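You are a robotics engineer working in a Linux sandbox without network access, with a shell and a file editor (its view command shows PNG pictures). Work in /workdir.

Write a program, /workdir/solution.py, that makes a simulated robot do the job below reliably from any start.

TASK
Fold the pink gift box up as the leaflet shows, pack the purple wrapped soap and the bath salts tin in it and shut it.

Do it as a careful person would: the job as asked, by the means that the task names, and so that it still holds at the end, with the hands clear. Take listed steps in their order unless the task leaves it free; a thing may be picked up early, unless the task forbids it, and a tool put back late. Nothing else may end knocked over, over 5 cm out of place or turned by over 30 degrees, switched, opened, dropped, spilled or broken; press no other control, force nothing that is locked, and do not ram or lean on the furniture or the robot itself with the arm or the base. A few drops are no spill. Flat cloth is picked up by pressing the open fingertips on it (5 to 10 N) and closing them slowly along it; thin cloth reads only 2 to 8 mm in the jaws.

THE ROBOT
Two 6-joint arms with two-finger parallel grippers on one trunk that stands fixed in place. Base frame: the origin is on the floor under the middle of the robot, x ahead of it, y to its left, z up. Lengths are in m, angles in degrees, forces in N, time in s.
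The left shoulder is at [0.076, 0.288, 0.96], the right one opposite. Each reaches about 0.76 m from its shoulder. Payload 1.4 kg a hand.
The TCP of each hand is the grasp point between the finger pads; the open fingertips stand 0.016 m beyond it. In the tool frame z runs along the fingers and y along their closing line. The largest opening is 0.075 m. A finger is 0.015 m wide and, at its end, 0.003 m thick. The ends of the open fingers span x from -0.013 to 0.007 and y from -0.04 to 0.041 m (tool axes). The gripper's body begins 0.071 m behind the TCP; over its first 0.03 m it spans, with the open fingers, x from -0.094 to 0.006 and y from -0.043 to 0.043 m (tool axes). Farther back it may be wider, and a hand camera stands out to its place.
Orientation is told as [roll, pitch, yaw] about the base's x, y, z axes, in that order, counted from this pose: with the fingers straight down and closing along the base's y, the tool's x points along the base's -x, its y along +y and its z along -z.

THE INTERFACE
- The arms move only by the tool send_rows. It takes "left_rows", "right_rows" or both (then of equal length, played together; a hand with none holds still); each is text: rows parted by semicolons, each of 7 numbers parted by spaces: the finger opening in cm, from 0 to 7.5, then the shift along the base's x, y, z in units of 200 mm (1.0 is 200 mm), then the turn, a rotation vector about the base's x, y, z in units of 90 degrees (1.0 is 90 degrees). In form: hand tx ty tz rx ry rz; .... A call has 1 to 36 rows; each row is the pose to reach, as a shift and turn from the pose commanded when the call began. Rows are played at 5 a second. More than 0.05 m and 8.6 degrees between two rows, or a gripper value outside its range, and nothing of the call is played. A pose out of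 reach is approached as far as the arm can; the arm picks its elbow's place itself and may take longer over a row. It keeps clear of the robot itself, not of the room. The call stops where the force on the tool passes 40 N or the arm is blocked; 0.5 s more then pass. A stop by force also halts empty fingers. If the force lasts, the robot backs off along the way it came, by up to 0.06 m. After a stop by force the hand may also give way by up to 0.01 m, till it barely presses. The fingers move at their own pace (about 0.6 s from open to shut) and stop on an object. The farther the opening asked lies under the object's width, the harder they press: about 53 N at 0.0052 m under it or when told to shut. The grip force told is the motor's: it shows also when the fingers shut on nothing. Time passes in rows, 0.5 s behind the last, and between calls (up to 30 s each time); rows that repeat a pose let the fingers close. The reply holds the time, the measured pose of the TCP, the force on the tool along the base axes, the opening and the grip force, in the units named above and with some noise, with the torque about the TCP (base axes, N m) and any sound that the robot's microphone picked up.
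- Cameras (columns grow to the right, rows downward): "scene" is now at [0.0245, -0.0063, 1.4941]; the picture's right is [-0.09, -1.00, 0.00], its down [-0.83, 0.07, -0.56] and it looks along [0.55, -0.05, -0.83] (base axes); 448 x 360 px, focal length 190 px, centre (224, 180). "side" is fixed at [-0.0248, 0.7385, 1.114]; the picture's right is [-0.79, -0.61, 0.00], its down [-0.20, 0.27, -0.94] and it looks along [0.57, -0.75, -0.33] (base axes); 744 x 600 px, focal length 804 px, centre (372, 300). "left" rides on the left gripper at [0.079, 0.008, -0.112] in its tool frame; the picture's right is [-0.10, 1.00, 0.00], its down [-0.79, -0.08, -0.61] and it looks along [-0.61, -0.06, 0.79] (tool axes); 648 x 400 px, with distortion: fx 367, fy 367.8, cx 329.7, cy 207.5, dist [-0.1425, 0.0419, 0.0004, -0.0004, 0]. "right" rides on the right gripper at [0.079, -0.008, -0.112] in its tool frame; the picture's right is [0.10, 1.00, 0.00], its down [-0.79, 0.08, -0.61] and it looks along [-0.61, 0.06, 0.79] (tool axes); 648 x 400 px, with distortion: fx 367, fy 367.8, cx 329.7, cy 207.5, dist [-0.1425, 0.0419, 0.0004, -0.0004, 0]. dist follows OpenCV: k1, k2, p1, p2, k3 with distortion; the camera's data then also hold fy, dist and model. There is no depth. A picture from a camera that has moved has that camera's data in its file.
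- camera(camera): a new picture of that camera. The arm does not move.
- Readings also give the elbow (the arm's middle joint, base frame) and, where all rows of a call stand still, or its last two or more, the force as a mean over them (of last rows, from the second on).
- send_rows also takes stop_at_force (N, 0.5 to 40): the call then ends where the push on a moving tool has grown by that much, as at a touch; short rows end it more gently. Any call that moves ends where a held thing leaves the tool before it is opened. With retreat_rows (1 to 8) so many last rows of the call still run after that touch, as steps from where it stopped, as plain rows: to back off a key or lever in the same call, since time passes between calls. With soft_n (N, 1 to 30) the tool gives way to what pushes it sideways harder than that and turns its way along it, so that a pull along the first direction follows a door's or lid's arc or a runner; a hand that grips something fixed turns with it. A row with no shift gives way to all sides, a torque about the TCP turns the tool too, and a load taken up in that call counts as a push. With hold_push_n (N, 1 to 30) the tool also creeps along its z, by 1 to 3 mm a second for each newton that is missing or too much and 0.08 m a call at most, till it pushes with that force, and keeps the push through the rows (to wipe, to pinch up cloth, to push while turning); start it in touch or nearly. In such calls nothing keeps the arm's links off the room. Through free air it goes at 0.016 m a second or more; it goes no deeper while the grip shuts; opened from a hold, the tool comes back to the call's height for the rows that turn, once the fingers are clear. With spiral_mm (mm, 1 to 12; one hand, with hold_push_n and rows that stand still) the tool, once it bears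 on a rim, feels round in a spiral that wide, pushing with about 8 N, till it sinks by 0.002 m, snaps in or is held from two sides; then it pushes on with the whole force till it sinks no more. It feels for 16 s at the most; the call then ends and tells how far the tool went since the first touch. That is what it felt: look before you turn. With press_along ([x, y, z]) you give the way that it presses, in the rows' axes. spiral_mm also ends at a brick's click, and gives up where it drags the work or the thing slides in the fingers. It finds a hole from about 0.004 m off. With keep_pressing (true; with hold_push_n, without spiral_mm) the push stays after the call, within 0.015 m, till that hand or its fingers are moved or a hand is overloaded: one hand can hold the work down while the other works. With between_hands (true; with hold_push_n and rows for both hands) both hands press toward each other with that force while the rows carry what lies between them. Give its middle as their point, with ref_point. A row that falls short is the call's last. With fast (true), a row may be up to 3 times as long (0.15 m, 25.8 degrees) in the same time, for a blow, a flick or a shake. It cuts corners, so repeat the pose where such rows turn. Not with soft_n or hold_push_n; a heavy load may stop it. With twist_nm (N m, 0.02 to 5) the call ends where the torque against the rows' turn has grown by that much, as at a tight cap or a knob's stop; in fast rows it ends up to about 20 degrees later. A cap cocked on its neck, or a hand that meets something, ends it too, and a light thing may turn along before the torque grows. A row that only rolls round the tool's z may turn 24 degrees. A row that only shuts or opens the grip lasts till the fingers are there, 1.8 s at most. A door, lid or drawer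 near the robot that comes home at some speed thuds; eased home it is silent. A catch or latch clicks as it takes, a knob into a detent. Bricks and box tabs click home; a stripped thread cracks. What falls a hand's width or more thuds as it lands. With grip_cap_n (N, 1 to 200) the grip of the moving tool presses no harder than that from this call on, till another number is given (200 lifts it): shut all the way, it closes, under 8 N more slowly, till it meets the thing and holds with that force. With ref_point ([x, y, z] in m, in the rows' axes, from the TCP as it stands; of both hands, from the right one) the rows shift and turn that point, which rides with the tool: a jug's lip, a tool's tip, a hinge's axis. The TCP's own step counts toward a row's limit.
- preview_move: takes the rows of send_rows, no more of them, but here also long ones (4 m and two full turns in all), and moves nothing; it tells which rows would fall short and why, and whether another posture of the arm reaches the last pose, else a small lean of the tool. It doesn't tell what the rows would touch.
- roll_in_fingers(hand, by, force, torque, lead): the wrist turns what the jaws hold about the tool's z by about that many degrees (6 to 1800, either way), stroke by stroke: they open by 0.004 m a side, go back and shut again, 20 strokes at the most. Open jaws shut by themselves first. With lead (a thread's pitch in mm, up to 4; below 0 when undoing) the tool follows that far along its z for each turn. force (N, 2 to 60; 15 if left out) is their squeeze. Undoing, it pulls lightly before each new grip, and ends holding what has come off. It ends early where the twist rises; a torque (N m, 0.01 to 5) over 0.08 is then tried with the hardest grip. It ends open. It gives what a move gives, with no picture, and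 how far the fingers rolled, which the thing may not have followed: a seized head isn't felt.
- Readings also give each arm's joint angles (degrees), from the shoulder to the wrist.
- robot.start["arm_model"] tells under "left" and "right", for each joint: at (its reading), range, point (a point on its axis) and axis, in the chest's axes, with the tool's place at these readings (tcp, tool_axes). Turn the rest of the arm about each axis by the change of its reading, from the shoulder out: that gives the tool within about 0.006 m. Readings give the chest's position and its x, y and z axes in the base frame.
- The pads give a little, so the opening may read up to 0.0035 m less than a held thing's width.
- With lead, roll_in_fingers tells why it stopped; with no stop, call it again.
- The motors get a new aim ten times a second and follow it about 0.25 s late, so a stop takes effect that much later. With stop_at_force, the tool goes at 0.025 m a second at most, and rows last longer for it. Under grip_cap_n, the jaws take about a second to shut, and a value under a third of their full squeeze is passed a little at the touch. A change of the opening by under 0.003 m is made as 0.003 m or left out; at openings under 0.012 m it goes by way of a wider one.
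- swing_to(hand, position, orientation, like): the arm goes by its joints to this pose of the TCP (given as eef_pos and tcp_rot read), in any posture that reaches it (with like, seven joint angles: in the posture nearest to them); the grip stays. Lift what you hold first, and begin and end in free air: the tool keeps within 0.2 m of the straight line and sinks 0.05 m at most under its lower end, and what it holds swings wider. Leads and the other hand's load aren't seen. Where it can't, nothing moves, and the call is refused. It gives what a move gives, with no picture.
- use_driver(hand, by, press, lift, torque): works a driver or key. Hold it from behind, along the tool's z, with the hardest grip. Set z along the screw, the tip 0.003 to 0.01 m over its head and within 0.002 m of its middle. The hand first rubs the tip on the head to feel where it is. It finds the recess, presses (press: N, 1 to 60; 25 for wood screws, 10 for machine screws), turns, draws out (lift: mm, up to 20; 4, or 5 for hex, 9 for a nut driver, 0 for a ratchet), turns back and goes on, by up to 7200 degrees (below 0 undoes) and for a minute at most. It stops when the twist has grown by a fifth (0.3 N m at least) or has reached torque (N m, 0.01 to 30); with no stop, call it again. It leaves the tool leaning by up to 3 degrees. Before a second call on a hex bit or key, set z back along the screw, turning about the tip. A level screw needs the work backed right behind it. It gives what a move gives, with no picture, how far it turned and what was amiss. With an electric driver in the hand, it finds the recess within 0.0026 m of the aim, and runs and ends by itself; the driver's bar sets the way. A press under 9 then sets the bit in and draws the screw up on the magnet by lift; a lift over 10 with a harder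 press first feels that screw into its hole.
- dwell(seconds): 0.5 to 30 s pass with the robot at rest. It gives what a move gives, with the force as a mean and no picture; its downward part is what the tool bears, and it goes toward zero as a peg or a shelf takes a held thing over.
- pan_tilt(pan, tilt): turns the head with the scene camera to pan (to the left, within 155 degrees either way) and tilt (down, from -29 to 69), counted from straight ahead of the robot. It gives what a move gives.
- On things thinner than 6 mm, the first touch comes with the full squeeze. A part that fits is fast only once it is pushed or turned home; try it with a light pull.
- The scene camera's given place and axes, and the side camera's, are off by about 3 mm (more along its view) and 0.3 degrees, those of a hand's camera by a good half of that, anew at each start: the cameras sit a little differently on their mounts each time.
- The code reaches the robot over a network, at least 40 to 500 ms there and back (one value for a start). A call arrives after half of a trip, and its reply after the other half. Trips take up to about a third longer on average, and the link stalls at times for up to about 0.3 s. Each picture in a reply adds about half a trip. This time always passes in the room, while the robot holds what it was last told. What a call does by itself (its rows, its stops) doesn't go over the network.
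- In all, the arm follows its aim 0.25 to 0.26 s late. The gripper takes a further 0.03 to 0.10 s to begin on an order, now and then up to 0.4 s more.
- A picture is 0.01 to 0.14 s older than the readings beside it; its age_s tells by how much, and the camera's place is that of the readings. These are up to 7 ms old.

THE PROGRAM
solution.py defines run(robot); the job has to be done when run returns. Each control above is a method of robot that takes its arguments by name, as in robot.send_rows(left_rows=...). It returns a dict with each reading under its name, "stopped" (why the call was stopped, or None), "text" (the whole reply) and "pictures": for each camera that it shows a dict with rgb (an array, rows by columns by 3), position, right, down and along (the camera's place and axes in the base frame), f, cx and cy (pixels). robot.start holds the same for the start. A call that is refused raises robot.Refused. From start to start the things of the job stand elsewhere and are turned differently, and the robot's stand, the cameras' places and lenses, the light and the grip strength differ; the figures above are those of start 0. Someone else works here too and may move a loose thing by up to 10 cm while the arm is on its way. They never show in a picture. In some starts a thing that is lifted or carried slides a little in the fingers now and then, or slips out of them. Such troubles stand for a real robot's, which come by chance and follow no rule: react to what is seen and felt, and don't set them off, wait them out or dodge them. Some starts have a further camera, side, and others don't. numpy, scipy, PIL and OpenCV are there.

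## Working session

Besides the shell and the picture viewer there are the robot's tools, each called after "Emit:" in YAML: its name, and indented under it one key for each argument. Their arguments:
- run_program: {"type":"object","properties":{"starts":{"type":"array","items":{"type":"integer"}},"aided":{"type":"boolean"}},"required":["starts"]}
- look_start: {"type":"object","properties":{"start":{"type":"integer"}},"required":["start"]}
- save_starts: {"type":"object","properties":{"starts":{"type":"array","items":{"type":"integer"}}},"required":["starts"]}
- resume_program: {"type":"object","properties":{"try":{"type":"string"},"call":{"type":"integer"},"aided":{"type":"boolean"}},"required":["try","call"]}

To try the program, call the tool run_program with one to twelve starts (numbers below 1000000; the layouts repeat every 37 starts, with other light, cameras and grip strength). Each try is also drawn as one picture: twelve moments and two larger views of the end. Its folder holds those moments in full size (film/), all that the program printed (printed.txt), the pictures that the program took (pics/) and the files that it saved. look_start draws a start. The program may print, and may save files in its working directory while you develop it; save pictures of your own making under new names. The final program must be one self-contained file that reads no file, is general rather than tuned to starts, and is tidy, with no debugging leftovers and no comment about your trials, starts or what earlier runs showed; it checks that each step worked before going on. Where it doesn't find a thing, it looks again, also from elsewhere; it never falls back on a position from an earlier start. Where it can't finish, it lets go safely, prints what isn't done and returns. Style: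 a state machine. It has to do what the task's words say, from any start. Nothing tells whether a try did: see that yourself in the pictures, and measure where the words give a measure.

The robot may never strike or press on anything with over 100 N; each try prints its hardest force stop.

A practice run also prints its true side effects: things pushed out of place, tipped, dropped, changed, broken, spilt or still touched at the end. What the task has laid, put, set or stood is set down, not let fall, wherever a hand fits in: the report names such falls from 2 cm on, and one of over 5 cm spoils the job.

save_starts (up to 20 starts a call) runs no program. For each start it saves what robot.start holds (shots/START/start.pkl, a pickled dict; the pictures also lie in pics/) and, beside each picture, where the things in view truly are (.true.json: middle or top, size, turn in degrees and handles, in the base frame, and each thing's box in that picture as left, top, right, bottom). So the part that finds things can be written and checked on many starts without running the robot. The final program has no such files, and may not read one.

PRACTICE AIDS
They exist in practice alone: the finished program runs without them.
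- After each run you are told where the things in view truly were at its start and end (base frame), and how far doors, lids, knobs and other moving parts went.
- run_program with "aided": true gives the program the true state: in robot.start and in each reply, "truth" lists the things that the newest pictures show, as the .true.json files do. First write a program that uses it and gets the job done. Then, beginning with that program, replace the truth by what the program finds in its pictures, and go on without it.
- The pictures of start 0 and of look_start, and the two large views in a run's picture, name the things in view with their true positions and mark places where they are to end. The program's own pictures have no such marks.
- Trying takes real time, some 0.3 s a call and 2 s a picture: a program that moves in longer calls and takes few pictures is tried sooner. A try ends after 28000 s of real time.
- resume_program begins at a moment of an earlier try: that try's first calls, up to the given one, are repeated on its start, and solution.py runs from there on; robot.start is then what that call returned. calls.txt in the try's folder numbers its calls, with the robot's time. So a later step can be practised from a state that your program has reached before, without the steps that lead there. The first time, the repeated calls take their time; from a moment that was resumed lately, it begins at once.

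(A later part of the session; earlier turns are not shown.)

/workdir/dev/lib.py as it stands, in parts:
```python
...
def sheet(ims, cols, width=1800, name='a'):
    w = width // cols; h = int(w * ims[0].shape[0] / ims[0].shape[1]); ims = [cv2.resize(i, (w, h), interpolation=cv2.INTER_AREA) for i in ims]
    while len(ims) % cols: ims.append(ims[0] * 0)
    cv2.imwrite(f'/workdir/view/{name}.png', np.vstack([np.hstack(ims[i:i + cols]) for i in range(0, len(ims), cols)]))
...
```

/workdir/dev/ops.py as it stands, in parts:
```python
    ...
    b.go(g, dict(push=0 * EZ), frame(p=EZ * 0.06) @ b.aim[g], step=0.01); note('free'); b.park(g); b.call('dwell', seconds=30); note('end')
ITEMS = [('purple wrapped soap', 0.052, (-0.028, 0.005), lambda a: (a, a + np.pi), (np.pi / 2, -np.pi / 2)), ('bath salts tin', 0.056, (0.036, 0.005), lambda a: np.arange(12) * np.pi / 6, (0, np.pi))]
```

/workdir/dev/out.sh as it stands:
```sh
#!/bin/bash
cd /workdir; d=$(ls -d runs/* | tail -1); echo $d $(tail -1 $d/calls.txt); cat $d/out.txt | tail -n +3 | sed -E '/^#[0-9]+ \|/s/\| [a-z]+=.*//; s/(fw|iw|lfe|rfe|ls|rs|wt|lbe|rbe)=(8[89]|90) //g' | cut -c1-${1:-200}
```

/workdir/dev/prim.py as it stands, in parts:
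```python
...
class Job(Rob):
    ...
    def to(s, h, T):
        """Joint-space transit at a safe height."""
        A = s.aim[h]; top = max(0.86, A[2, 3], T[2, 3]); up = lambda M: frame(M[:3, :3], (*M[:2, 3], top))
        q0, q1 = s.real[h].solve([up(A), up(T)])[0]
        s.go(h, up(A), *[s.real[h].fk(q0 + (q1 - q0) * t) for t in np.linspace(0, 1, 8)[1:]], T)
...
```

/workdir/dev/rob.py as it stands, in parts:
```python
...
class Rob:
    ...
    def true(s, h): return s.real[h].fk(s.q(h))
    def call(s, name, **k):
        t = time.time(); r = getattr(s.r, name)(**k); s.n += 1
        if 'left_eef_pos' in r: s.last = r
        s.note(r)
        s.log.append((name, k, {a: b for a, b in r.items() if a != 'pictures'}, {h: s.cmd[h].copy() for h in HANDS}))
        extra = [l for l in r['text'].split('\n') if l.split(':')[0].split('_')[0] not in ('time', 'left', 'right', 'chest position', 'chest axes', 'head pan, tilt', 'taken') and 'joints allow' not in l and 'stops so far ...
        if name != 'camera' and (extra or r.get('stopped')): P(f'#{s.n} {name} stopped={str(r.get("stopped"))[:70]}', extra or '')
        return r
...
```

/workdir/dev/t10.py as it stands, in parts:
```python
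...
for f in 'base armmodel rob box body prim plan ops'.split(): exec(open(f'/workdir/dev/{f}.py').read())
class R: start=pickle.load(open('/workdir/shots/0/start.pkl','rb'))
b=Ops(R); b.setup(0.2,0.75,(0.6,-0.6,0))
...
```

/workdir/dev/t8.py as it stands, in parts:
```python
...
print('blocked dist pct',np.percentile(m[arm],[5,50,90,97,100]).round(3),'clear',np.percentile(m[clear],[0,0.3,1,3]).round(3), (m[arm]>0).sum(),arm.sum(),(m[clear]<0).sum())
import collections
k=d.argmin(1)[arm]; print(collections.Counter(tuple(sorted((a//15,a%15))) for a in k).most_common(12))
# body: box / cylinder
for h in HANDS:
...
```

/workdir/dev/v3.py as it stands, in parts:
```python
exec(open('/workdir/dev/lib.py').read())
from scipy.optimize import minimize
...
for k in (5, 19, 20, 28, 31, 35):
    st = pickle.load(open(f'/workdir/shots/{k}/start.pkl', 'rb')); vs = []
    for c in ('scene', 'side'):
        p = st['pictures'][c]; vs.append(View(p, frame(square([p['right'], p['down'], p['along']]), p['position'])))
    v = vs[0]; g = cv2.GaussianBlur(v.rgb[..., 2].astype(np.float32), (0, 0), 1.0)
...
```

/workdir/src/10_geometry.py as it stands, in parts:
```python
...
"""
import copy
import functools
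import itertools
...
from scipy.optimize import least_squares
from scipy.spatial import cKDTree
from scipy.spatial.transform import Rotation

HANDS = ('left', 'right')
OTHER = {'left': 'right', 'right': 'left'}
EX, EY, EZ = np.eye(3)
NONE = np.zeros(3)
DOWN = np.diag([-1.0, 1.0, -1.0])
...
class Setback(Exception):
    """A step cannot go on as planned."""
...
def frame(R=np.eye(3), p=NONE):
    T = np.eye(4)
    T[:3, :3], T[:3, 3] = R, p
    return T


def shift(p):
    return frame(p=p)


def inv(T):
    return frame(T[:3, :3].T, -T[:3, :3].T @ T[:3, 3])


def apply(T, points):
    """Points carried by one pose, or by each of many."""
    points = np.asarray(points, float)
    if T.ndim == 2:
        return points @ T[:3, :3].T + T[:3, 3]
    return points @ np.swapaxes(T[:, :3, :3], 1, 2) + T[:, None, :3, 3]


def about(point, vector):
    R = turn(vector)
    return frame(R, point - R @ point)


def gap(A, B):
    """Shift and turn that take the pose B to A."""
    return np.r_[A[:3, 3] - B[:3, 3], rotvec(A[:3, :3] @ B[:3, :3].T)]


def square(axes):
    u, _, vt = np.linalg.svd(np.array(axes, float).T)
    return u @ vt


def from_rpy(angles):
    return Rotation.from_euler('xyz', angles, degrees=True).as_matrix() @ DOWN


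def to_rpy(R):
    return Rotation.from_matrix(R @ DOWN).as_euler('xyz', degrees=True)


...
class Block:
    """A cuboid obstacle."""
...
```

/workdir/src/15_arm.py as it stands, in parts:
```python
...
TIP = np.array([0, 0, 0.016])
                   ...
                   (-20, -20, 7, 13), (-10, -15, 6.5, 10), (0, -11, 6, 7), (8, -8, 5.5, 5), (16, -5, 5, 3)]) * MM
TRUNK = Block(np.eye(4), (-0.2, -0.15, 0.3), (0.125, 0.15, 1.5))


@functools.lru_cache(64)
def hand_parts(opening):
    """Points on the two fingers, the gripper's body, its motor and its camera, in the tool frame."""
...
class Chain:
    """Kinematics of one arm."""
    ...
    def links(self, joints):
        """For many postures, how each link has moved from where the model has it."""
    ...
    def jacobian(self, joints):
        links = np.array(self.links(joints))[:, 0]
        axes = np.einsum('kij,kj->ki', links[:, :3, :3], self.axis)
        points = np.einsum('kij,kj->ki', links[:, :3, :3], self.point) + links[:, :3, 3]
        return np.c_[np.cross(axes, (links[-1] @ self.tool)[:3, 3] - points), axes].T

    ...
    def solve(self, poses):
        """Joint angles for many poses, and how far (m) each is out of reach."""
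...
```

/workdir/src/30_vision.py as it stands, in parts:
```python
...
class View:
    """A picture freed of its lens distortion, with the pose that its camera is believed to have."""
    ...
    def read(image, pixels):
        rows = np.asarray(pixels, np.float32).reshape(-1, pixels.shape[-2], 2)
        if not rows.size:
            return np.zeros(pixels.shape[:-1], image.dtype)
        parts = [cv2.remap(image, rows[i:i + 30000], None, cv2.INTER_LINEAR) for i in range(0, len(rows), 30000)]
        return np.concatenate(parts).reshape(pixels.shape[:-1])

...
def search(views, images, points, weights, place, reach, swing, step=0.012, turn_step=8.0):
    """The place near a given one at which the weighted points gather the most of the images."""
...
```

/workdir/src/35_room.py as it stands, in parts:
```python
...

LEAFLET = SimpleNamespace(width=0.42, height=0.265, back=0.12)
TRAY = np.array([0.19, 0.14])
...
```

View /workdir/start0/pics/000_side.png

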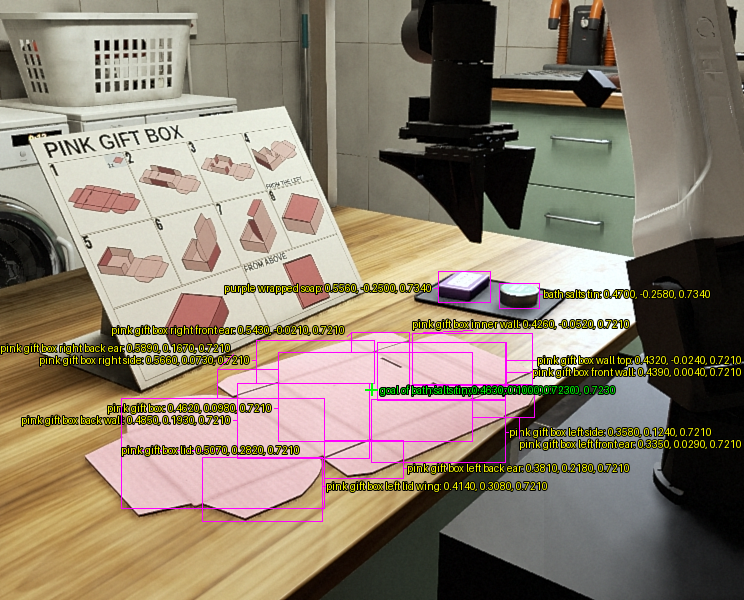

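```bash
cd /workdir; for e in 26 27; do echo "#### e$e"; cat dev/e$e.py; done; for r in 038 039 040 041 042; do echo "== $r $(tail -1 runs/${r}_start0/calls.txt)"; tail -n +3 runs/${r}_start0/out.txt | sed -E '/^#[0-9]+ \|/d' | cut -c1-210 | head -34; done
```

```text
#### e26
def work(robot):
    b = begin(robot); H = b.Hs('front wall')
    opts = product(h=HANDS, flip=(1, -1), tau=(-30, -15, 0, 15, 30), y=(-20, 0, 20))
    for o in opts:
        p = lambda z: hand(H, 90, o['tau'], o['flip'], (-5, o['y'], z)); o.update(poses=[p(90), p(60), p(54)], cost=abs(o['tau']) / 100 + abs(o['y']) / 300)
    o = b.rank(opts, 0.0)[0]; P(brief(o)); h = o['h']
    b.transit(h, o['poses'][0], 0.0); b.go(h, o['poses'][1], hold=1); b.settle(h); b.go(h, o['poses'][2], step=0.003)
    for f in (5, 10, 15, 20, 26):
        b.go(h, dict(push=-f * EZ), hold=2); P(f, b.at_now(h, H, TIP).round(1), b.look(str(f)), b.wrench(h))
    b.go(h, dict(push=0 * EZ), o['poses'][0]); P(b.look('free')); b.park(h); b.call('dwell', seconds=10); P(b.look('end'))
#### e27
def work(robot):
    b = begin(robot)
    peek(b, (44, -62, 2), (70, 90, 110), (30, 45, 60), (0.13, 0.16, 0.2))
    peek(b, (-44, -62, 2), (70, 90, 110), (30, 45, 60), (0.13, 0.16, 0.2))
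    peek(b, (80, -66, 40), (-10, 0, 10), (20, 35, 50), (0.13, 0.16, 0.2))
    peek(b, (-80, -66, 40), (170, 180, 190), (20, 35, 50), (0.13, 0.16, 0.2))
== 038 314 611.3 s camera
box [  0.4147   0.003  -39.8014] lbe=80 lfe=76 ls=74 rbe=80 rfe=80 rs=67
== arrange 1.7 [0.455 0.1  ] 5.0 {'name': 'left side', 'h': 'left', 'flip': 1, 'tau': -20, 'y': 0, 'room': 1.64, 'score': 0.95}
box [0.4556 0.1003 5.306 ] lbe=80 lfe=76 ls=75 rbe=80 rfe=80 rs=67
== pair 1.7 {'name': 'right side', 'h': 'left', 'flip': 1, 'tau': 0, 'y': 30, 'room': 1.07, 'score': 1.05} {'h': 'right', 'flip': 1, 'tau': -30, 'y': -30, 'room': 1.01, 'score': 0.65}
held lbe=80 lfe=76 ls=75 rbe=80 rfe=80 rs=89 | box 2,0,0 5 
tilted bw=9 lbe=80 lfe=76 ls=75 rbe=80 rfe=80 rs=89 | box 1,3,11 5 9
under [ 93.3 -30.4   5.7] bw=9 lbe=80 lfe=76 ls=75 rbe=80 rfe=80 rs=90 | box 1,4,11 5 9
flat fw=9 iw=4 lbe=80 lfe=76 ls=75 rbe=80 rfe=80 rs=90 wt=5 | box -1,6,1 5 1
follow -5,5,-2
9 [ 3. 90.] [ -2.7 -27.   92.3] fw=86 iw=6 lbe=80 lfe=88 ls=74 rbe=80 rfe=89 rs=89 wt=7 | box -2,6,-1 5  F -2,-4,1 M [0.03, -0.02, 0.01] w 0.0
12 [-26.  85.] [-33.7 -29.2  87.7] fw=91 iw=15 lbe=80 lfe=97 ls=74 rbe=80 rfe=92 rs=89 wt=29 | box -2,6,-1 5  F 1,-3,4 M [-0.04, 0.02, 0.02] w 54.8
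15 [-41.  59.] [-46.7 -28.9  60.6] fw=90 iw=14 lbe=80 lfe=110 ls=83 rbe=80 rfe=90 rs=89 wt=67 | box -2,6,-1 5  F -1,-2,4 M [0.14, 0.05, 0.03] w 54.8
follow -6,6,-2
[-41.  49.] 6 [-46.4 -29.1  45.5] fw=90 iw=14 lbe=80 lfe=108 ls=91 rbe=80 rfe=90 rs=89 wt=86 | box -2,6,-1 5  F -1,-2,5 M [0.16, 0.0, 0.02] w 55.1
[-38.  39.] 6 [-45.4 -29.   44.7] fw=90 iw=13 lbe=80 lfe=107 ls=92 rbe=80 rfe=90 rs=89 wt=88 | box -2,6,-1 5  F -1,-1,8 M [0.18, 0.04, 0.03] w 51.2
[-38.  39.] 9 [-45.3 -29.5  43.5] fw=90 iw=14 lbe=80 lfe=107 ls=92 rbe=80 rfe=90 rs=89 wt=87 | box -2,6,-1 5  F -1,-1,10 M [0.23, 0.0, 0.0] w 50.8
[-38.  39.] 12 [-45.2 -30.2  42.1] fw=90 iw=17 lbe=80 lfe=106 ls=92 rbe=80 rfe=90 rs=89 wt=86 | box -2,6,-1 5  F 0,-1,13 M [0.26, 0.07, 0.0] w 50.8
[-34.  30.] 12 [-43.5 -29.1  40.1] fw=90 iw=22 lbe=80 lfe=105 ls=92 rbe=80 rfe=90 rs=89 wt=84 | box -2,6,-1 5  F -1,-2,15 M [0.15, 0.05, -0.01] w 44.2
[-34.  30.] 15 [-27.9 -48.2  -0.2] fw=88 iw=70 lbe=80 lfe=90 ls=89 rbe=80 rfe=90 rs=89 wt=86 | box -2,6,-1 5  F 2,0,10 M [0.33, -0.02, -0.02] w 42.9
[-27.  23.] 15 [-25.2 -46.4  -0.1] fw=88 iw=70 lbe=80 lfe=90 ls=89 rbe=80 rfe=90 rs=89 wt=86 | box -2,5,-1 6  F 3,3,10 M [0.07, 0.24, -0.06] w 33.0
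in [ -6.  -46.1  -0.1] fw=90 iw=109 lbe=80 lfe=90 ls=88 rbe=80 rfe=90 rs=89 wt=71 | box -2,6,-1 5  F 1,2,15 M [-0.02, 0.08, -0.1] w 8.6
shut [ -6.7 -43.3   3.2] fw=90 iw=109 lbe=80 lfe=90 ls=88 rbe=80 rfe=90 rs=89 wt=71 | box -2,6,-1 5  F -1,-1,1 M [0.13, 0.14, -0.06] w 8.6
free fw=90 iw=109 lbe=80 lfe=90 ls=88 rbe=80 rfe=90 rs=89 wt=70 | box -2,5,-1 5 
box [0.4532 0.1053 5.2532] fw=90 iw=109 lbe=80 lfe=90 ls=88 rbe=71 rfe=90 rs=89 wt=70
== 039 340 656.2 s camera
box [0.4532 0.1053 5.2532] fw=90 iw=109 lbe=80 lfe=90 ls=88 rbe=71 rfe=90 rs=89 wt=70
{'h': 'left', 'flip': 1, 'tau': 0, 'y': 0, 'room': 1.9, 'score': 1.1}
5 [-4.6 -1.8 52.8] fw=90 iw=109 lbe=80 lfe=90 ls=88 rbe=71 rfe=90 rs=89 wt=70 | box 0,0,0 5  F -5,2,7 M [-0.03, -0.04, 0.02] w 0.0
10 [-4.6 -1.6 51.9] fw=90 iw=109 lbe=80 lfe=90 ls=88 rbe=71 rfe=90 rs=89 wt=70 | box 0,0,-1 5  F 2,-1,12 M [0.04, 0.03, 0.03] w 0.0
15 [-5.2 -1.4 50.5] fw=90 iw=108 lbe=80 lfe=90 ls=88 rbe=71 rfe=90 rs=89 wt=70 | box 0,0,0 5  F 0,1,17 M [0.08, 0.01, -0.01] w 0.0
20 [-5.  -1.7 49.4] fw=90 iw=108 lbe=80 lfe=90 ls=88 rbe=71 rfe=90 rs=89 wt=70 | box 0,0,-1 5  F 2,-1,21 M [0.08, 0.05, 0.0] w 0.0
26 [-5.6 -2.9 47.1] fw=90 iw=108 lbe=80 lfe=90 ls=88 rbe=71 rfe=90 rs=89 wt=70 | box 0,0,-1 5  F 0,0,26 M [0.09, 0.02, 0.03] w 0.0
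fw=51 iw=61 lbe=80 lfe=86 ls=78 rbe=71 rfe=85 rs=77 wt=46 | box 0,0,0 5 
fw=51 iw=61 lbe=80 lfe=86 ls=78 rbe=71 rfe=85 rs=77 wt=46 | box 0,0,0 5 
== 040 329 648.6 s camera
box [0.4532 0.1053 5.2532] fw=90 iw=109 lbe=80 lfe=90 ls=88 rbe=71 rs=89 wt=70
peek {'h': 'left', 'az': 90, 'el': 30, 'dist': 0.2, 'roll': 210, 'up': 15, 'score': 0.25}
peek {'h': 'left', 'az': 70, 'el': 30, 'dist': 0.2, 'roll': 150, 'up': 15, 'score': 0.25}
peek {'h': 'left', 'az': 10, 'el': 50, 'dist': 0.16, 'roll': 270, 'up': 0, 'score': -6.65}
UNREACHABLE left 0.035 [ 12.  90.  19.  84.  38. 120.]
#10 send_rows stopped=stopped in row 14 (left hand): the force on the tool passed its limit  
peek {'h': 'left', 'az': 190, 'el': 20, 'dist': 0.13, 'roll': 210, 'up': 15, 'score': 0.51}
== 041 362 679.3 s camera
box [0.4532 0.1053 5.2532] fw=90 iw=109 lbe=80 lfe=90 ls=88 rbe=71 rs=89 wt=70
{'h': 'left', 'flip': 1, 'tau': 0, 'y': 0, 'room': 1.88, 'score': 1.09}
4 [-4.5  1.3 12.8] front wall=89.6 wall top=69.7 inner wall=105.9 left side=88.1 right side=88.1 F 0,0,1 M [0.02, 0.0, 0.0] w 12.2 4.0
  down [-5.1  1.3  7.7] front wall=89.6 wall top=69.8 inner wall=106.1 left side=88.2 right side=88.1 F -2,0,6 M [0.1, 0.01, -0.03] w 12.5
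  open front wall=88.8 wall top=68.3 inner wall=97.5 left side=87.8 right side=87.8
7 [-4.4  1.7 15.1] front wall=89.5 wall top=70.3 inner wall=104.4 left side=88.1 right side=88.1 F 2,-2,0 M [0.02, 0.03, -0.03] w 12.9 4.9
  down [-5.3  2.  11.5] front wall=89.5 wall top=70.3 inner wall=104.5 left side=88.2 right side=88.1 F 0,0,7 M [0.08, 0.08, -0.02] w 12.9
  open front wall=88.8 wall top=68.7 inner wall=96.9 left side=87.9 right side=87.9
10 [-4.4  1.3 14. ] front wall=89.9 wall top=72.6 inner wall=107.6 left side=88.4 right side=88.4 F -1,0,0 M [-0.01, 0.04, -0.01] w 8.9 21.1
  down [-5.6  2.  11.8] front wall=89.9 wall top=72.6 inner wall=107.6 left side=88.4 right side=88.4 F 0,-1,8 M [0.01, 0.08, 0.0] w 8.9
  open front wall=89.8 wall top=69.7 inner wall=108.7 left side=88.4 right side=88.3
15 [-4.4  2.4 15.8] front wall=89.8 wall top=73.3 inner wall=106.9 left side=88.5 right side=88.5 F -3,2,0 M [-0.01, -0.02, 0.01] w 8.9 16.7
  down [-4.2  2.8 13.4] front wall=89.8 wall top=73.3 inner wall=106.9 left side=88.5 right side=88.5 F 3,-2,9 M [0.06, 0.05, -0.01] w 8.9
  open front wall=89.7 wall top=73.1 inner wall=105.8 left side=88.5 right side=88.5
25 [-3.5  2.9 16.6] front wall=89.8 wall top=73.5 inner wall=106.7 left side=88.5 right side=88.5 F -2,0,0 M [-0.03, 0.0, 0.0] w 8.6 30.7
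  down [-3.8  2.8 13. ] front wall=89.9 wall top=73.7 inner wall=106.5 left side=88.5 right side=88.5 F -4,2,9 M [0.0, -0.17, -0.01] w 8.6
  open front wall=89.7 wall top=73.4 inner wall=105.4 left side=88.5 right side=88.5
60 [-3.4  2.8 17.9] front wall=89.9 wall top=73.8 inner wall=106.4 left side=88.5 right side=88.5 F -1,2,1 M [-0.02, 0.02, 0.03] w 8.6 52.7
  down [-3.8  2.9 15.4] front wall=89.9 wall top=73.9 inner wall=106.4 left side=88.5 right side=88.5 F -3,1,10 M [-0.01, -0.22, 0.04] w 8.6
  open front wall=89.7 wall top=73.5 inner wall=105.3 left side=88.5 right side=88.5
fw=90 iw=105 lbe=80 lfe=90 ls=88 rbe=71 rfe=90 rs=88 wt=74 | box 1,3,0 5 
== 042 388 722.8 s camera
box [0.454  0.1083 5.496 ] fw=90 iw=105 lbe=80 lfe=90 ls=88 rbe=71 rs=88 wt=74
{'h': 'left', 'flip': 1, 'tau': 0, 'y': 0, 'room': 1.93, 'score': 1.1}
5 [-4.6  0.2 52. ] front wall=89.6 wall top=78.0 inner wall=101.0 left side=88.6 right side=88.6 F 0,1,6 M [-0.01, 0.07, 0.03] w 0.0
#14 send_rows stopped=None ['heard: click, click']
10 [-4.8 -0.1 50.5] front wall=89.5 wall top=80.6 inner wall=98.5 left side=88.7 right side=88.7 F -2,1,11 M [-0.01, 0.0, 0.0] w 0.0
15 [-4.9  0.3 49.4] front wall=89.6 wall top=82.8 inner wall=96.4 left side=88.8 right side=88.8 F 3,-1,16 M [0.03, 0.09, 0.01] w 0.0
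20 [-5.1 -0.1 47.9] front wall=89.7 wall top=83.9 inner wall=95.2 left side=88.9 right side=88.9 F 2,0,19 M [0.02, 0.13, 0.01] w 0.0
26 [-6.9 -1.2 44.6] front wall=90.4 wall top=90.1 inner wall=89.8 left side=89.3 right side=89.3 F 2,-1,25 M [0.04, 0.1, 0.01] w 0.0
front wall=89.4 wall top=90.4 inner wall=88.8 left side=89.3 right side=89.3
front wall=89.4 wall top=90.4 inner wall=88.8 left side=89.3 right side=89.3
```

```bash
cd /workdir; for r in 061 062; do echo "== $r $(tail -1 runs/${r}_start0/calls.txt)"; tail -n +3 runs/${r}_start0/out.txt | sed -E '/^#[0-9]+ \|/s/\| [a-z]+=.*//; s/(fw|iw|lfe|rfe|ls|rs|wt|lbe|rbe)=(8[89]|90) //g' | cut -c1-190 | head -48; done; cat runs/062_start0/printed.txt | head; ls runs/062_start0 | head -8
```

```text
== 061 741 1408.3 s camera
box [  0.4114   0.0005 -10.9701] bw=36 iw=96 lbe=85 llw=96 lid=5 lf=53 rlw=88 wt=83
== 2.018376930681354 {'h': 'left', 'flip': -1, 'tau': 0, 'room': 1.91, 'score': 1.1} {'h': 'right', 'lean': np.int64(40), 'room': 1.12, 'score': 0.92}
#8 |l -2,49,55 e -2,2,-5 F 1,1,2 w75 |r -29,-434,213 e 0,0,0 F 0,0,0 w67 
63 bw=72 iw=96 llw=96 lid=12 lf=53 rlw=88 wt=83 | box 0,-74,-1 -11  -2,19,76 -2,80,34
#11 |l -2,49,55 e -2,2,-5 F 0,2,1 w75 |r -1,-78,107 e -1,-1,-1 F 0,-1,0 w0 
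ready bw=72 iw=96 llw=96 lid=12 lf=53 rlw=88 wt=83 | box 0,-74,-1 -11  -2,18,76 -2,80,33
#15 |l -1,45,56 e -1,-2,-4 F -1,1,0 w75 |r -1,-70,93 e -1,2,-3 F -1,0,0 w0 
63 68 bw=72 iw=96 llw=96 lid=11 lf=53 rlw=88 wt=83 | box 1,-79,-1 -11  -1,15,78 -1,76,34
#19 |l 0,42,59 e 0,-5,-2 F -1,0,-1 w75 |r 2,-63,90 e 2,4,0 F 0,0,0 w0 
63 84 bw=71 iw=96 llw=96 lid=11 lf=53 rlw=88 wt=83 | box 1,-82,-1 -11  0,12,81 0,72,36
#23 |l 0,42,59 e 0,-5,-1 F 2,0,-1 w75 |r 0,-57,84 e 0,4,-1 F -2,-1,1 w0 
63 99 bw=71 iw=96 llw=96 lid=11 lf=53 rlw=88 wt=83 | box 1,-83,-1 -11  0,12,81 0,73,37
#27 |l 1,43,58 e 1,-5,-2 F -2,0,0 w75 |r 1,-47,82 e 1,6,0 F 0,-1,2 w0 
63 114 bw=71 iw=96 llw=96 lid=11 lf=53 rlw=88 wt=83 | box 1,-83,-1 -11  0,12,80 1,73,36
#31 |l 4,41,57 e 4,-4,3 F 3,1,0 w75 |r -3,-55,62 e -3,3,-1 F -1,0,1 w0 
72 112 bw=70 iw=96 llw=96 lid=11 lf=53 rlw=88 wt=83 | box 2,-87,-1 -12  4,8,77 4,73,38
#33 |l -9,53,28 e -9,11,-20 F -1,1,0 w75 |r -3,-55,62 e -3,3,-1 F -2,-1,1 w0 
in bw=66 iw=96 llw=96 lid=11 lf=53 rlw=88 wt=83 | box 2,-87,-1 -12  -9,18,42 -9,88,14
#35 |l -10,53,27 e -10,11,-21 F -2,1,1 w75 |r -3,-78,62 e -3,0,-1 F 0,2,-1 w0 
off bw=66 iw=96 llw=96 lid=11 lf=53 rlw=88 wt=83 | box 2,-87,-1 -12  -9,19,41 -10,88,13
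#37 |l -13,63,9 e -13,21,-30 F -1,1,5 w75 |r -3,-78,62 e -3,0,-1 F 2,1,-2 w0 
press bw=64 iw=96 llw=96 lid=11 lf=53 rlw=88 wt=83 | box 2,-87,-1 -12  -13,27,19 -13,100,0
#41 |l -1,62,83 e -1,2,-3 F 3,0,-2 w75 |r -29,-434,216 e 0,0,3 F 0,0,0 w0 
free bw=68 iw=96 llw=96 lid=11 lf=53 rlw=88 wt=83 | box 2,-88,-1 -13  -1,27,96 -1,97,70
#44 |l -191,390,213 e -2,0,1 F 2,1,0 w75 |r -29,-435,217 e 1,-1,4 F 1,-1,0 w0 
end bw=68 iw=96 llw=96 lid=8 lf=53 rlw=88 wt=83 | box 2,-88,-1 -13  -184,353,213 -199,427,213
== 062 752 1417.6 s camera
box [  0.4114   0.0005 -10.9701] bw=36 iw=96 lbe=85 llw=96 lid=5 lf=53 rlw=88 wt=83
== 2.013632547161376 {'h': 'left', 'flip': -1, 'tau': 0, 'room': 1.91, 'score': 1.1} {'h': 'right', 'lean': np.int64(40), 'room': 1.03, 'score': 0.92}
#9 |l 0,197,123 e 0,0,-1 F 2,1,0 w75 |r 2,-76,42 e 2,1,0 F 0,-1,0 w0 
L2 bw=51 iw=96 lbe=86 llw=96 lid=9 lf=53 rbe=86 rlw=88 wt=83 | box 0,0,-1 -11  0,167,145 0,228,102
#11 |l -1,120,136 e -1,-2,-1 F 1,1,-1 w75 |r 2,-76,42 e 2,1,0 F -1,0,1 w0 
L3 bw=75 iw=96 llw=96 lid=13 lf=53 rlw=88 wt=83 | box 0,0,-1 -11  -1,89,157 -1,150,114
#13 |l 0,74,116 e 0,-3,1 F 1,1,2 w75 |r 3,-76,42 e 3,1,0 F 0,0,1 w0 
L4 bw=90 iw=96 llw=96 lid=18 lf=53 rlw=88 wt=83 | box 0,0,-1 -11  0,43,138 0,104,94
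#15 |l 0,54,91 e 0,-5,5 F 0,1,4 w75 |r 3,-76,42 e 3,1,0 F -1,-1,1 w0 
L5 bw=90 iw=96 llw=96 lid=37 lf=53 rlw=88 wt=83 | box 0,-1,-1 -11  0,24,113 1,84,69
#17 |l 0,49,76 e 0,-5,5 F -1,1,4 w75 |r 3,-76,42 e 3,1,0 F 0,-1,1 w0 
L6 bw=90 iw=96 llw=96 lid=48 lf=53 rlw=88 wt=83 | box 0,-1,-1 -11  0,18,98 0,79,54
#19 |l 0,44,62 e 0,-4,2 F -1,0,2 w75 |r 2,-76,42 e 2,1,0 F 0,-1,1 w0 
L7 bw=90 iw=96 llw=96 lid=60 lf=53 rlw=88 wt=83 | box 0,-1,-1 -11  0,13,84 0,74,40
#22 |l 0,46,59 e 0,-2,-1 F -2,0,3 w75 |r 0,-78,107 e 0,-1,-1 F -2,-1,1 w0 
ready bw=90 iw=96 llw=96 lid=63 lf=53 rlw=88 wt=83 | box 0,-1,-1 -11  0,15,81 0,76,38
#26 |l 0,45,59 e 0,-3,-1 F 0,1,2 w75 |r 0,-71,94 e 0,1,-2 F -3,0,0 w0 
63 68 bw=90 iw=96 llw=96 lid=64 lf=62 rlw=88 wt=83 | box 0,-1,-1 -11  0,14,80 0,75,37
#30 |l -1,45,58 e -1,-3,-2 F -4,0,1 w75 |r 2,-64,89 e 2,2,-1 F 0,0,1 w0 
63 84 bw=89 iw=96 llw=96 lid=68 lf=69 rlw=88 wt=83 | box 0,-1,-1 -11  -1,14,80 -1,75,36
#34 |l 1,45,59 e 1,-3,-2 F -1,1,0 w75 |r 0,-58,85 e 0,2,0 F 0,-3,1 w0 
63 99 bw=85 iw=96 llw=96 lid=72 lf=79 rlw=88 wt=83 | box 0,0,-1 -11  1,14,80 1,75,37
#38 |l 0,45,59 e 0,-3,-1 F 1,2,1 w75 |r -1,-51,82 e -1,2,-1 F -3,-4,1 w0 
63 114 bw=85 iw=96 llw=96 lid=71 lf=99 rlw=88 wt=83 | box -1,1,-1 -11  0,14,81 0,75,38
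#42 |l 1,44,58 e 1,-1,4 F 0,2,2 w75 |r -2,-55,62 e -2,2,-1 F 0,-1,1 w0 
72 112 bw=86 iw=96 llw=96 lid=74 lf=100 rlw=88 wt=83 | box -1,2,-1 -11  1,11,77 1,76,39
#44 |l -1,45,38 e -1,3,-10 F -5,1,3 w75 |r -1,-55,62 e -1,2,-1 F 1,-1,1 w0 
in bw=88 iw=96 llw=95 lid=92 lf=88 rlw=88 wt=83 | box -2,6,-1 -12  -1,11,53 -1,80,22
#46 |l -1,45,38 e -1,3,-10 F -1,1,3 w75 |r -1,-78,62 e -1,0,-1 F 2,1,-2 w0 
off bw=88 iw=96 llw=95 lid=92 lf=87 rlw=88 wt=83 | box -2,6,-1 -12  -1,11,53 -1,80,22
#48 |l -1,46,34 e -1,4,-5 F -3,1,11 w75 |r -1,-78,62 e -1,0,-1 F 2,2,0 w0 
press bw=88 iw=96 llw=95 lid=95 lf=85 rlw=88 wt=83 | box -2,6,-1 -12  -1,11,47 -1,82,22
#52 |l -2,60,84 e -2,0,-2 F -1,-1,-2 w75 |r -29,-435,213 e 0,-1,1 F 0,0,-1 w0 
free bw=88 iw=96 llw=95 lid=95 lf=85 rlw=88 wt=83 | box -2,6,-1 -12  -2,25,97 -2,95,71
#55 |l -191,390,212 e -1,0,0 F 2,1,0 w75 |r -29,-436,215 e 0,-2,2 F 1,0,-1 w0 
end bw=88 iw=96 llw=95 lid=95 lf=85 rlw=88 wt=83 | box -2,6,-1 -12  -183,353,212 -198,427,212
calls.txt
film
film.png
log.pkl
my_001_side.jpg
my_002_side.jpg
my_003_side.jpg
my_004_side.jpg
```

```bash
cd /workdir; python3 - <<'E'
exec(open('dev/lib.py').read())
import re
for k in (0,1,5,18,31):
    st=pickle.load(open(f'shots/{k}/start.pkl','rb')); print(k, st['chest position'], st['chest axes'][0], st['head pan, tilt'], list(st['pictures']), st['left_eef_pos'], st['right_eef_pos'])
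print([k for k in st if k not in ('pictures',)], st['pictures']['left'].keys())
seen={}
for f in glob.glob('runs/*/log.pkl'):
    try: log=pickle.load(open(f,'rb'))
    except Exception as e: continue
    for e in log:
        r=e[2]
        if r.get('stopped'): seen[re.sub(r'[\d.]+','N',r['stopped'])]=r['stopped']
        for l in r.get('text','').split('\n'):
            if 'reach' in l or 'heard' in l or 'allow' in l: seen[re.sub(r'[-\d.]+','N',l)[:60]]=l
for v in list(seen.values())[:14]: print('-',v[:330])
E
```

```text
0 [-0.0001, -0.0, 0.96] [1.0, -0.0002, 0.0] [-5.1, 56.2] ['scene', 'right', 'left', 'side'] [0.3249, 0.0751, 0.935] [0.29, -0.5642, 0.9355]
1 [-0.0, 0.0001, 0.9601] [1.0, -0.0002, 0.0] [3.5, 51.6] ['scene', 'right', 'left', 'side'] [0.3607, 0.2247, 0.9329] [0.273, -0.4541, 1.0178]
5 [0.0, -0.0001, 0.9599] [1.0, -0.0002, 0.0] [-22.0, 48.2] ['scene', 'right', 'left', 'side'] [0.2875, 0.4274, 1.0006] [0.2873, -0.5643, 0.9345]
18 [0.0, -0.0, 0.9599] [1.0, -0.0002, 0.0] [0.5, 65.0] ['scene', 'right', 'left', 'side'] [0.3004, 0.1486, 0.9856] [0.345, -0.1906, 0.9342]
31 [0.0, 0.0, 0.96] [1.0, -0.0002, 0.0] [-3.5, 64.5] ['scene', 'right', 'left', 'side'] [0.271, 0.4502, 0.9597] [0.3464, -0.1901, 0.9676]
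['stopped', 'text', 'time', 'left_eef_pos', 'left_tcp_rot', 'left_force', 'left_wrist_torque', 'left_grip_width', 'left_grip_force', 'left_joint angles', 'left_elbow', 'right_eef_pos', 'right_tcp_rot', 'right_force', 'right_wrist_torque', 'right_grip_width', 'right_grip_force', 'right_joint angles', 'right_elbow', 'chest position', 'chest axes', 'head pan, tilt', 'arm_model'] dict_keys(['position', 'right', 'down', 'along', 'f', 'cx', 'cy', 'fy', 'dist', 'model', 'age_s', 'rgb'])
- left joints allow a turn about the tool's z of: [90.0, -150.0]
- right joints allow a turn about the tool's z of: [70.0, -160.0]
- stopped in row 2 (left hand): the held thing left the tool; the commanded pose is now the measured one
- left hand out of reach, approached as far as the arm can: row 2 (row 2: the arm can't take that pose from this posture; short by 0.013 m and 3.0 degrees)
- stopped in row 17 (left hand): the arm was blocked (hand on something outside); the commanded pose is now the measured one
- stopped in row 2 (right hand): the held thing left the tool; the commanded pose is now the measured one
- left hand would fall short: row 1 (row 1: the arm can't take that pose from this posture; short by 0.315 m and 0.0 degrees; no clear posture reaches the last pose from here)
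- right hand out of reach, approached as far as the arm can: row 9 (row 9: joint 6 at its end (1 is at the shoulder); short by 0.012 m and 2.0 degrees)
- stopped in row 9 (right hand): the arm was blocked (hand on something outside); the commanded pose is now the measured one
- stopped in row 14 (left hand): the force on the tool passed its limit at 40 N (the readings are from after the stop); the commanded pose is now the measured one
- stopped in row 3 (right hand): the force on the tool passed its limit at 40 N (the readings are from after the stop); the commanded pose is now the measured one
- stopped in row 36 (right hand): the arm was blocked; the commanded pose is now the measured one
- heard: click, click
```

```bash
cd /workdir; cat > src/40_motion.py <<'E'
# ---------------------------------------------------------------- moving the arms

# The joints trail their command by friction (radians), and give way to a load (N m per radian).
LAG = np.radians([0.25, 0.8, 0.5, 0.5, 0.45, 0.38])
STIFFNESS = np.array([80, 80, 80, 10, 10, 10.0])
HOME = {hand: frame(DOWN, (0.30, y, 0.95)) for hand, y in zip(HANDS, (0.42, -0.42))}

# A point of a move: the tool's pose, the opening (m) and the force (N) to push with. None keeps what was.
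Key = collections.namedtuple('Key', 'pose opening push', defaults=(None, None, None))


def camera_pose(picture):
    return frame(square([picture['right'], picture['down'], picture['along']]), picture['position'])


def backed(pose, distance):
    return pose @ shift(-EZ * distance)


def raised(pose, height):
    return shift(EZ * height) @ pose


def tip_gap(A, B):
    return gap(A @ shift(TIP), B @ shift(TIP))


def steps_in(change, step, turn_step):
    return max(np.linalg.norm(change[:3]) / step, np.degrees(np.linalg.norm(change[3:])) / turn_step)


def between(a, b, t):
    """The key that lies at t on the fingertips' straight way from a to b."""
    d = tip_gap(b.pose, a.pose) * t
    return Key(shift(d[:3]) @ about(apply(a.pose, TIP), d[3:]) @ a.pose, b.opening, a.push + (b.push - a.push) * t)


class Arm:
    """One arm: its calibration, and what it has been told."""

    def __init__(self, rig, hand):
        start = rig.reading
        self.rig, self.hand = rig, hand
        self.nominal = self.chain = Chain(start['arm_model'][hand], np.array(start['chest position']))
        self.calibrated = None
        self.mount = self.lens = inv(self.read()) @ camera_pose(start['pictures'][hand])
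        self.sight = View(start['pictures'][hand], self.mount)
        self.hide(self.sight, 0.04, np.eye(4))
        self.contact = TIP
        self.stop()

    def stop(self):
        """Takes the place where the arm is for the one that it was sent to."""
        self.commanded, self.goal, self.opening = self.read(), self.joints(), min(self.width(), 0.075)
        self.push, self.lag, self.adrift = NONE, np.zeros(6), True

    def read(self):
        return frame(from_rpy(self.rig.reading[self.hand + '_tcp_rot']), self.rig.reading[self.hand + '_eef_pos'])

    def width(self):
        return max(self.rig.reading[self.hand + '_grip_width'], 0)

    def joints(self):
        return self.nominal.solve([self.read()])[0][0]

    def pose(self):
        return self.chain.poses(self.joints())[0]

    def aim(self):
        return self.chain.poses(self.goal)[0]

    def miss(self):
        """From where the point of contact is to where it should be."""
        return apply(self.aim(), self.contact) - apply(self.pose(), self.contact)

    def go(self, *keys, **options):
        self.rig.move({self: keys}, **options)

    def swing(self, pose):
        """Goes to a pose in free air, after which the robot's command is known exactly."""
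        joints = self.chain.solve([pose])[0][0]
        target = self.nominal.poses(joints)[0]
        self.rig.call('swing_to', hand=self.hand, position=target[:3, 3].tolist(),
                      orientation=to_rpy(target[:3, :3]).tolist(), like=np.insert(np.degrees(joints), 2, 0).tolist())
        self.commanded, self.goal, self.lag, self.adrift = target, joints, np.zeros(6), False

    def settle(self, tries=2, within=0.0008):
        """Leans each joint against its friction till the tool is at its aim."""
        for _ in range(tries):
            if np.linalg.norm(self.miss()) < within:
                break
            joints = self.joints()
            error, lead = self.goal - joints, self.nominal.solve([self.commanded])[0][0] - joints
            size = np.where(error * lead > 0, np.clip(np.abs(lead), 0.6 * LAG, 2 * LAG), 0.8 * LAG)
            self.lag = np.where(np.abs(error) > np.radians(0.04), np.sign(error) * size, 0.5 * lead)
            self.go(Key())

    def commands(self, keys):
        """What to tell the robot so that the tool passes these keys and pushes as they say."""
        path, short = self.chain.solve([key.pose for key in keys])
        beyond = np.abs(np.clip(path, self.chain.low, self.chain.high) - path)
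        if short.max() > 0.015 or beyond.max() > 0.2 or np.abs(np.diff(np.r_[[self.goal], path], axis=0)).max() > 0.7:
            raise Setback(f'the {self.hand} arm cannot follow')
        leads = []
        for joints, key in zip(path, keys):
            change = joints - self.goal
            self.lag = np.where(np.abs(change) > 1e-4, np.clip(self.lag + 3 * change, -LAG, LAG), self.lag)
            self.goal, self.opening, self.push = joints, key.opening, key.push
            load = np.r_[key.push, np.cross(key.pose[:3, :3] @ self.contact, key.push)]
            leads.append(self.lag + (self.chain.jacobian(joints).T @ load / STIFFNESS if load.any() else 0))
        poses = self.nominal.poses(np.clip(path + leads, self.chain.low + 0.03, self.chain.high - 0.03))
        return [Key(pose, key.opening, NONE) for pose, key in zip(poses, keys)]

    def hide(self, view, opening, tool):
        for part in hand_parts(round(opening, 3))[:3]:
            view.hide(apply(tool, part))

    def hide_whole(self, view):
        joints = self.joints()
        for part in hand_parts(round(self.width(), 3)):
            view.hide(apply(self.pose(), part), 8)
        places = [apply(T[0], p) for T, p in zip(self.chain.links(joints), self.chain.point)]
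        ball = np.r_[np.eye(3), -np.eye(3)] * 0.05
        for a, b in zip(places[1:], places[2:]):
            view.hide(np.r_[a + ball, b + ball], 2)

    def picture(self):
        picture = self.rig.call('camera', camera=self.hand)['pictures'][self.hand]
        joints = self.nominal.solve([camera_pose(picture) @ inv(self.mount)])[0][0]
        tool = self.chain.poses(joints)[0]
        view = View(picture, tool @ self.lens)
        view.joints = joints
        self.hide(view, self.width(), tool)
        self.rig.arms[OTHER[self.hand]].hide_whole(view)
        return view


class Rig:
    """The robot, with its newest readings and what it has heard."""

    def __init__(self, robot):
        self.robot, self.reading, self.heard = robot, robot.start, ''
        self.arms = {hand: Arm(self, hand) for hand in HANDS}

    def call(self, name, **arguments):
        try:
            reply = getattr(self.robot, name)(**arguments)
        except self.robot.Refused as refusal:
            raise Setback(f'{name} was refused: {refusal}') from None
        if 'left_eef_pos' in reply:
            self.reading = reply
        self.heard += ' '.join(re.findall('heard:.*', reply['text']))
        return reply

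    def wait(self, seconds):
        self.call('dwell', seconds=seconds)

    def picture(self):
        picture = self.call('camera', camera='scene')['pictures']['scene']
        view = View(picture, camera_pose(picture))
        for arm in self.arms.values():
            arm.hide_whole(view)
        return view

    def move(self, keys, step=0.03, turn_step=6.0, hold=0, carrying=False, **options):
        """Takes one or both arms through their keys, in rows of at most step (m) and turn_step (degrees)."""
        now = {arm: Key(arm.aim(), arm.opening, arm.push) for arm in keys}
        paths = {arm: [] for arm in keys}
        for stage in zip(*keys.values()):
            stage = [key if isinstance(key, Key) else Key(key) for key in stage]
            then = {arm: Key(*(old if new is None else new for old, new in zip(now[arm], key)))
                    for arm, key in zip(keys, stage)}
            count = int(max(max(steps_in(tip_gap(then[arm].pose, now[arm].pose), step, turn_step),
                                np.linalg.norm(then[arm].push - now[arm].push) / 3) for arm in keys)) + 1
            for arm in keys:
                paths[arm] += [between(now[arm], then[arm], (i + 1) / count) for i in range(count)]
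            now = then
        try:
            self.play({arm: arm.commands(path + path[-1:] * hold) for arm, path in paths.items()}, carrying, options)
        except Setback:
            for arm in keys:
                arm.stop()
            raise

    def play(self, commands, carrying, options):
        queue = collections.deque(zip(*commands.values()))
        while queue:
            rows, last = [], [Key(arm.commanded, None, NONE) for arm in commands]
            while queue and len(rows) < 36:
                if max(steps_in(gap(b.pose, a.pose), 0.049, 8.5) for a, b in zip(last, queue[0])) > 1:
                    queue.appendleft([between(a, b, 0.5) for a, b in zip(last, queue[0])])
                else:
                    last = queue.popleft()
                    rows.append(last)
            text = {}
            for arm, column in zip(commands, zip(*rows)):
                numbers = [(key.opening * 100, *gap(key.pose, arm.commanded) / np.repeat([0.2, np.pi / 2], 3)) for key in column]
                text[arm.hand + '_rows'] = '; '.join(' '.join(f'{x:.5f}' for x in row) for row in numbers)
            reply = self.call('send_rows', **text, **options)
            stopped = reply['stopped']
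            for arm, key in zip(commands, last):
                arm.commanded = arm.read() if stopped else key.pose
                arm.adrift |= bool(stopped) or 'out of reach' in reply['text']
            if stopped and (carrying or 'left the tool' not in stopped):
                raise Setback(stopped.split(';')[0])
            if stopped:
                queue.extendleft(rows[max(int(re.search(r'row (\d+)', stopped)[1]) - 1, 0):][::-1])
E
python3 - <<'E'
import re
p='/workdir/src/10_geometry.py'; s=open(p).read(); s=s.replace("import copy\n","import collections\nimport copy\n").replace("from scipy.spatial import cKDTree\n","from scipy.sparse import coo_matrix\nfrom scipy.sparse.csgraph import dijkstra\nfrom scipy.spatial import cKDTree\n"); open(p,'w').write(s)
p='/workdir/src/15_arm.py'; s=open(p).read(); s=s.replace("TRUNK = Block(np.eye(4), (-0.2, -0.15, 0.3), (0.125, 0.15, 1.5))\n","TRUNK = Block(np.eye(4), (-0.2, -0.15, 0.3), (0.125, 0.15, 1.5))\nSHELF = Block(np.eye(4), (-0.12, -0.42, 0.79), (0.16, 0.42, 0.86))\n"); open(p,'w').write(s)
p='/workdir/src/35_room.py'; s=open(p).read(); s=s.replace("width=0.42, height=0.265, back=0.12","width=0.425, height=0.26, back=0.15"); open(p,'w').write(s)
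E
cat dev/v3.py | head -30; python3 - <<'E'
exec(open('/workdir/dev/lib.py').read())
st=pickle.load(open('/workdir/shots/0/start.pkl','rb')); c=Chain(st['arm_model']['left'],np.array([0,0,.96])); print(c.point, np.degrees([c.low,c.high]))
ims=[]
for k in range(37):
    st=pickle.load(open(f'/workdir/shots/{k}/start.pkl','rb')); T=json.load(open(f'/workdir/shots/{k}/pics/000_right.true.json'))['things']
    b=[t['box'] for t in T if 'soap' in t['name'] or 'tin' in t['name']]
    if len(b)==2:
        b=np.array(b); c=((b[:,:2].min(0)+b[:,2:].max(0))/2).astype(int); im=cv2.copyMakeBorder(st['pictures']['right']['rgb'][...,::-1],150,150,150,150,0)
        im=im[c[1]+50:c[1]+250,c[0]+30:c[0]+270].copy(); cv2.putText(im,str(k),(4,18),0,.6,(0,0,255),2); ims.append(im)
print(len(ims)); sheet(ims[:18],6,1440)
E
```

```text
exec(open('/workdir/dev/lib.py').read())
from scipy.optimize import minimize
L = pickle.load(open('/workdir/dev/layouts.pkl', 'rb')); ims = []
for k in (5, 19, 20, 28, 31, 35):
    st = pickle.load(open(f'/workdir/shots/{k}/start.pkl', 'rb')); vs = []
    for c in ('scene', 'side'):
        p = st['pictures'][c]; vs.append(View(p, frame(square([p['right'], p['down'], p['along']]), p['position'])))
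    v = vs[0]; g = cv2.GaussianBlur(v.rgb[..., 2].astype(np.float32), (0, 0), 1.0)
    def pts(x, m):
        F = lying(*x[:3], TABLE); w, h, b = x[3:]; s = np.hypot(h, b); t = np.linspace(0.03, 0.97, 25)
        uv = np.r_[np.c_[t * s, 0 * t + w / 2 + m], np.c_[t * s, 0 * t - w / 2 - m], np.c_[0 * t - m, (t - .5) * w], np.c_[0 * t + s + m, (t - .5) * w]]
        return apply(F, np.c_[uv[:, 0] * b / s, uv[:, 1], uv[:, 0] * h / s])
    def cost(x, m): return -(v.read(g, v.project(pts(x, -m))[0]) - v.read(g, v.project(pts(x, m))[0])).clip(-30, 80).mean()
    F = L[k]['leaflet']; best = None
    for b in (0.05, 0.1, 0.15):
      for w in (0.36, 0.39):
        x = np.array([*F[:2, 3], heading(F), w, 0.26, b]); S = np.array([.01, .01, 2, .01, .01, .01])
        for m in (0.012, 0.005): r = minimize(lambda d: cost(x + d * S, m), np.zeros(6), method='Nelder-Mead', options=dict(initial_simplex=np.r_[np.zeros((1, 6)), np.eye(6)])); x = x + r.x * S
        if best is None or r.fun < best[0]: best = (r.fun, x)
    print(k, best); ims += [overlay(vs[0], None, 2, pts(best[1], 0))[100:600, 150:770], overlay(vs[1], None, 1, pts(best[1], 0))[:500, :620]]
sheet(ims[:8], 4, 1800)
[[0.06  0.3   0.919]
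 [0.076 0.288 0.96 ]
 [0.164 0.225 1.201]
 [0.368 0.077 1.175]
 [0.4   0.054 1.102]
 [0.368 0.077 1.066]] [[-148.  -88.    2.  -88.    2. -118.]
 [ 173.  118.  175.   88.  178.  118.]]Traceback (most recent call last):
  File "<stdin>", line 6, in <module>
KeyError: 'box'
```

View /workdir/view/a.png

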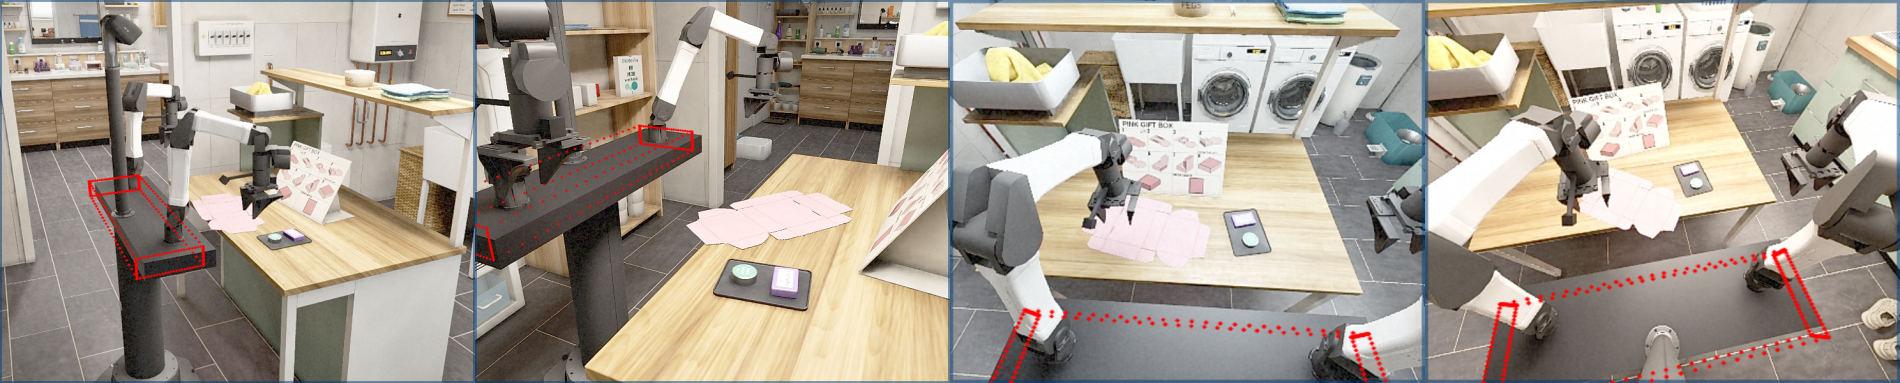

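```bash
cd /workdir; python3 - <<'E'
exec(open('/workdir/dev/lib.py').read())
ims=[]
for k in range(37):
    st=pickle.load(open(f'/workdir/shots/{k}/start.pkl','rb')); T=json.load(open(f'/workdir/shots/{k}/pics/000_right.true.json'))['things']
    b=[t['box'] for t in T if t['name'] in ('purple wrapped soap','bath salts tin') and 'box' in t]
    if len(b)==2:
        b=np.array(b); c=((b[:,:2].min(0)+b[:,2:].max(0))/2).astype(int); im=cv2.copyMakeBorder(st['pictures']['right']['rgb'][...,::-1],150,150,150,150,0)
        im=im[c[1]+50:c[1]+250,c[0]+30:c[0]+270].copy(); cv2.putText(im,str(k),(4,18),0,.6,(0,0,255),2); ims.append(im)
print(len(ims)); sheet(ims[:18],6,1440)
E
```

```text
30
```

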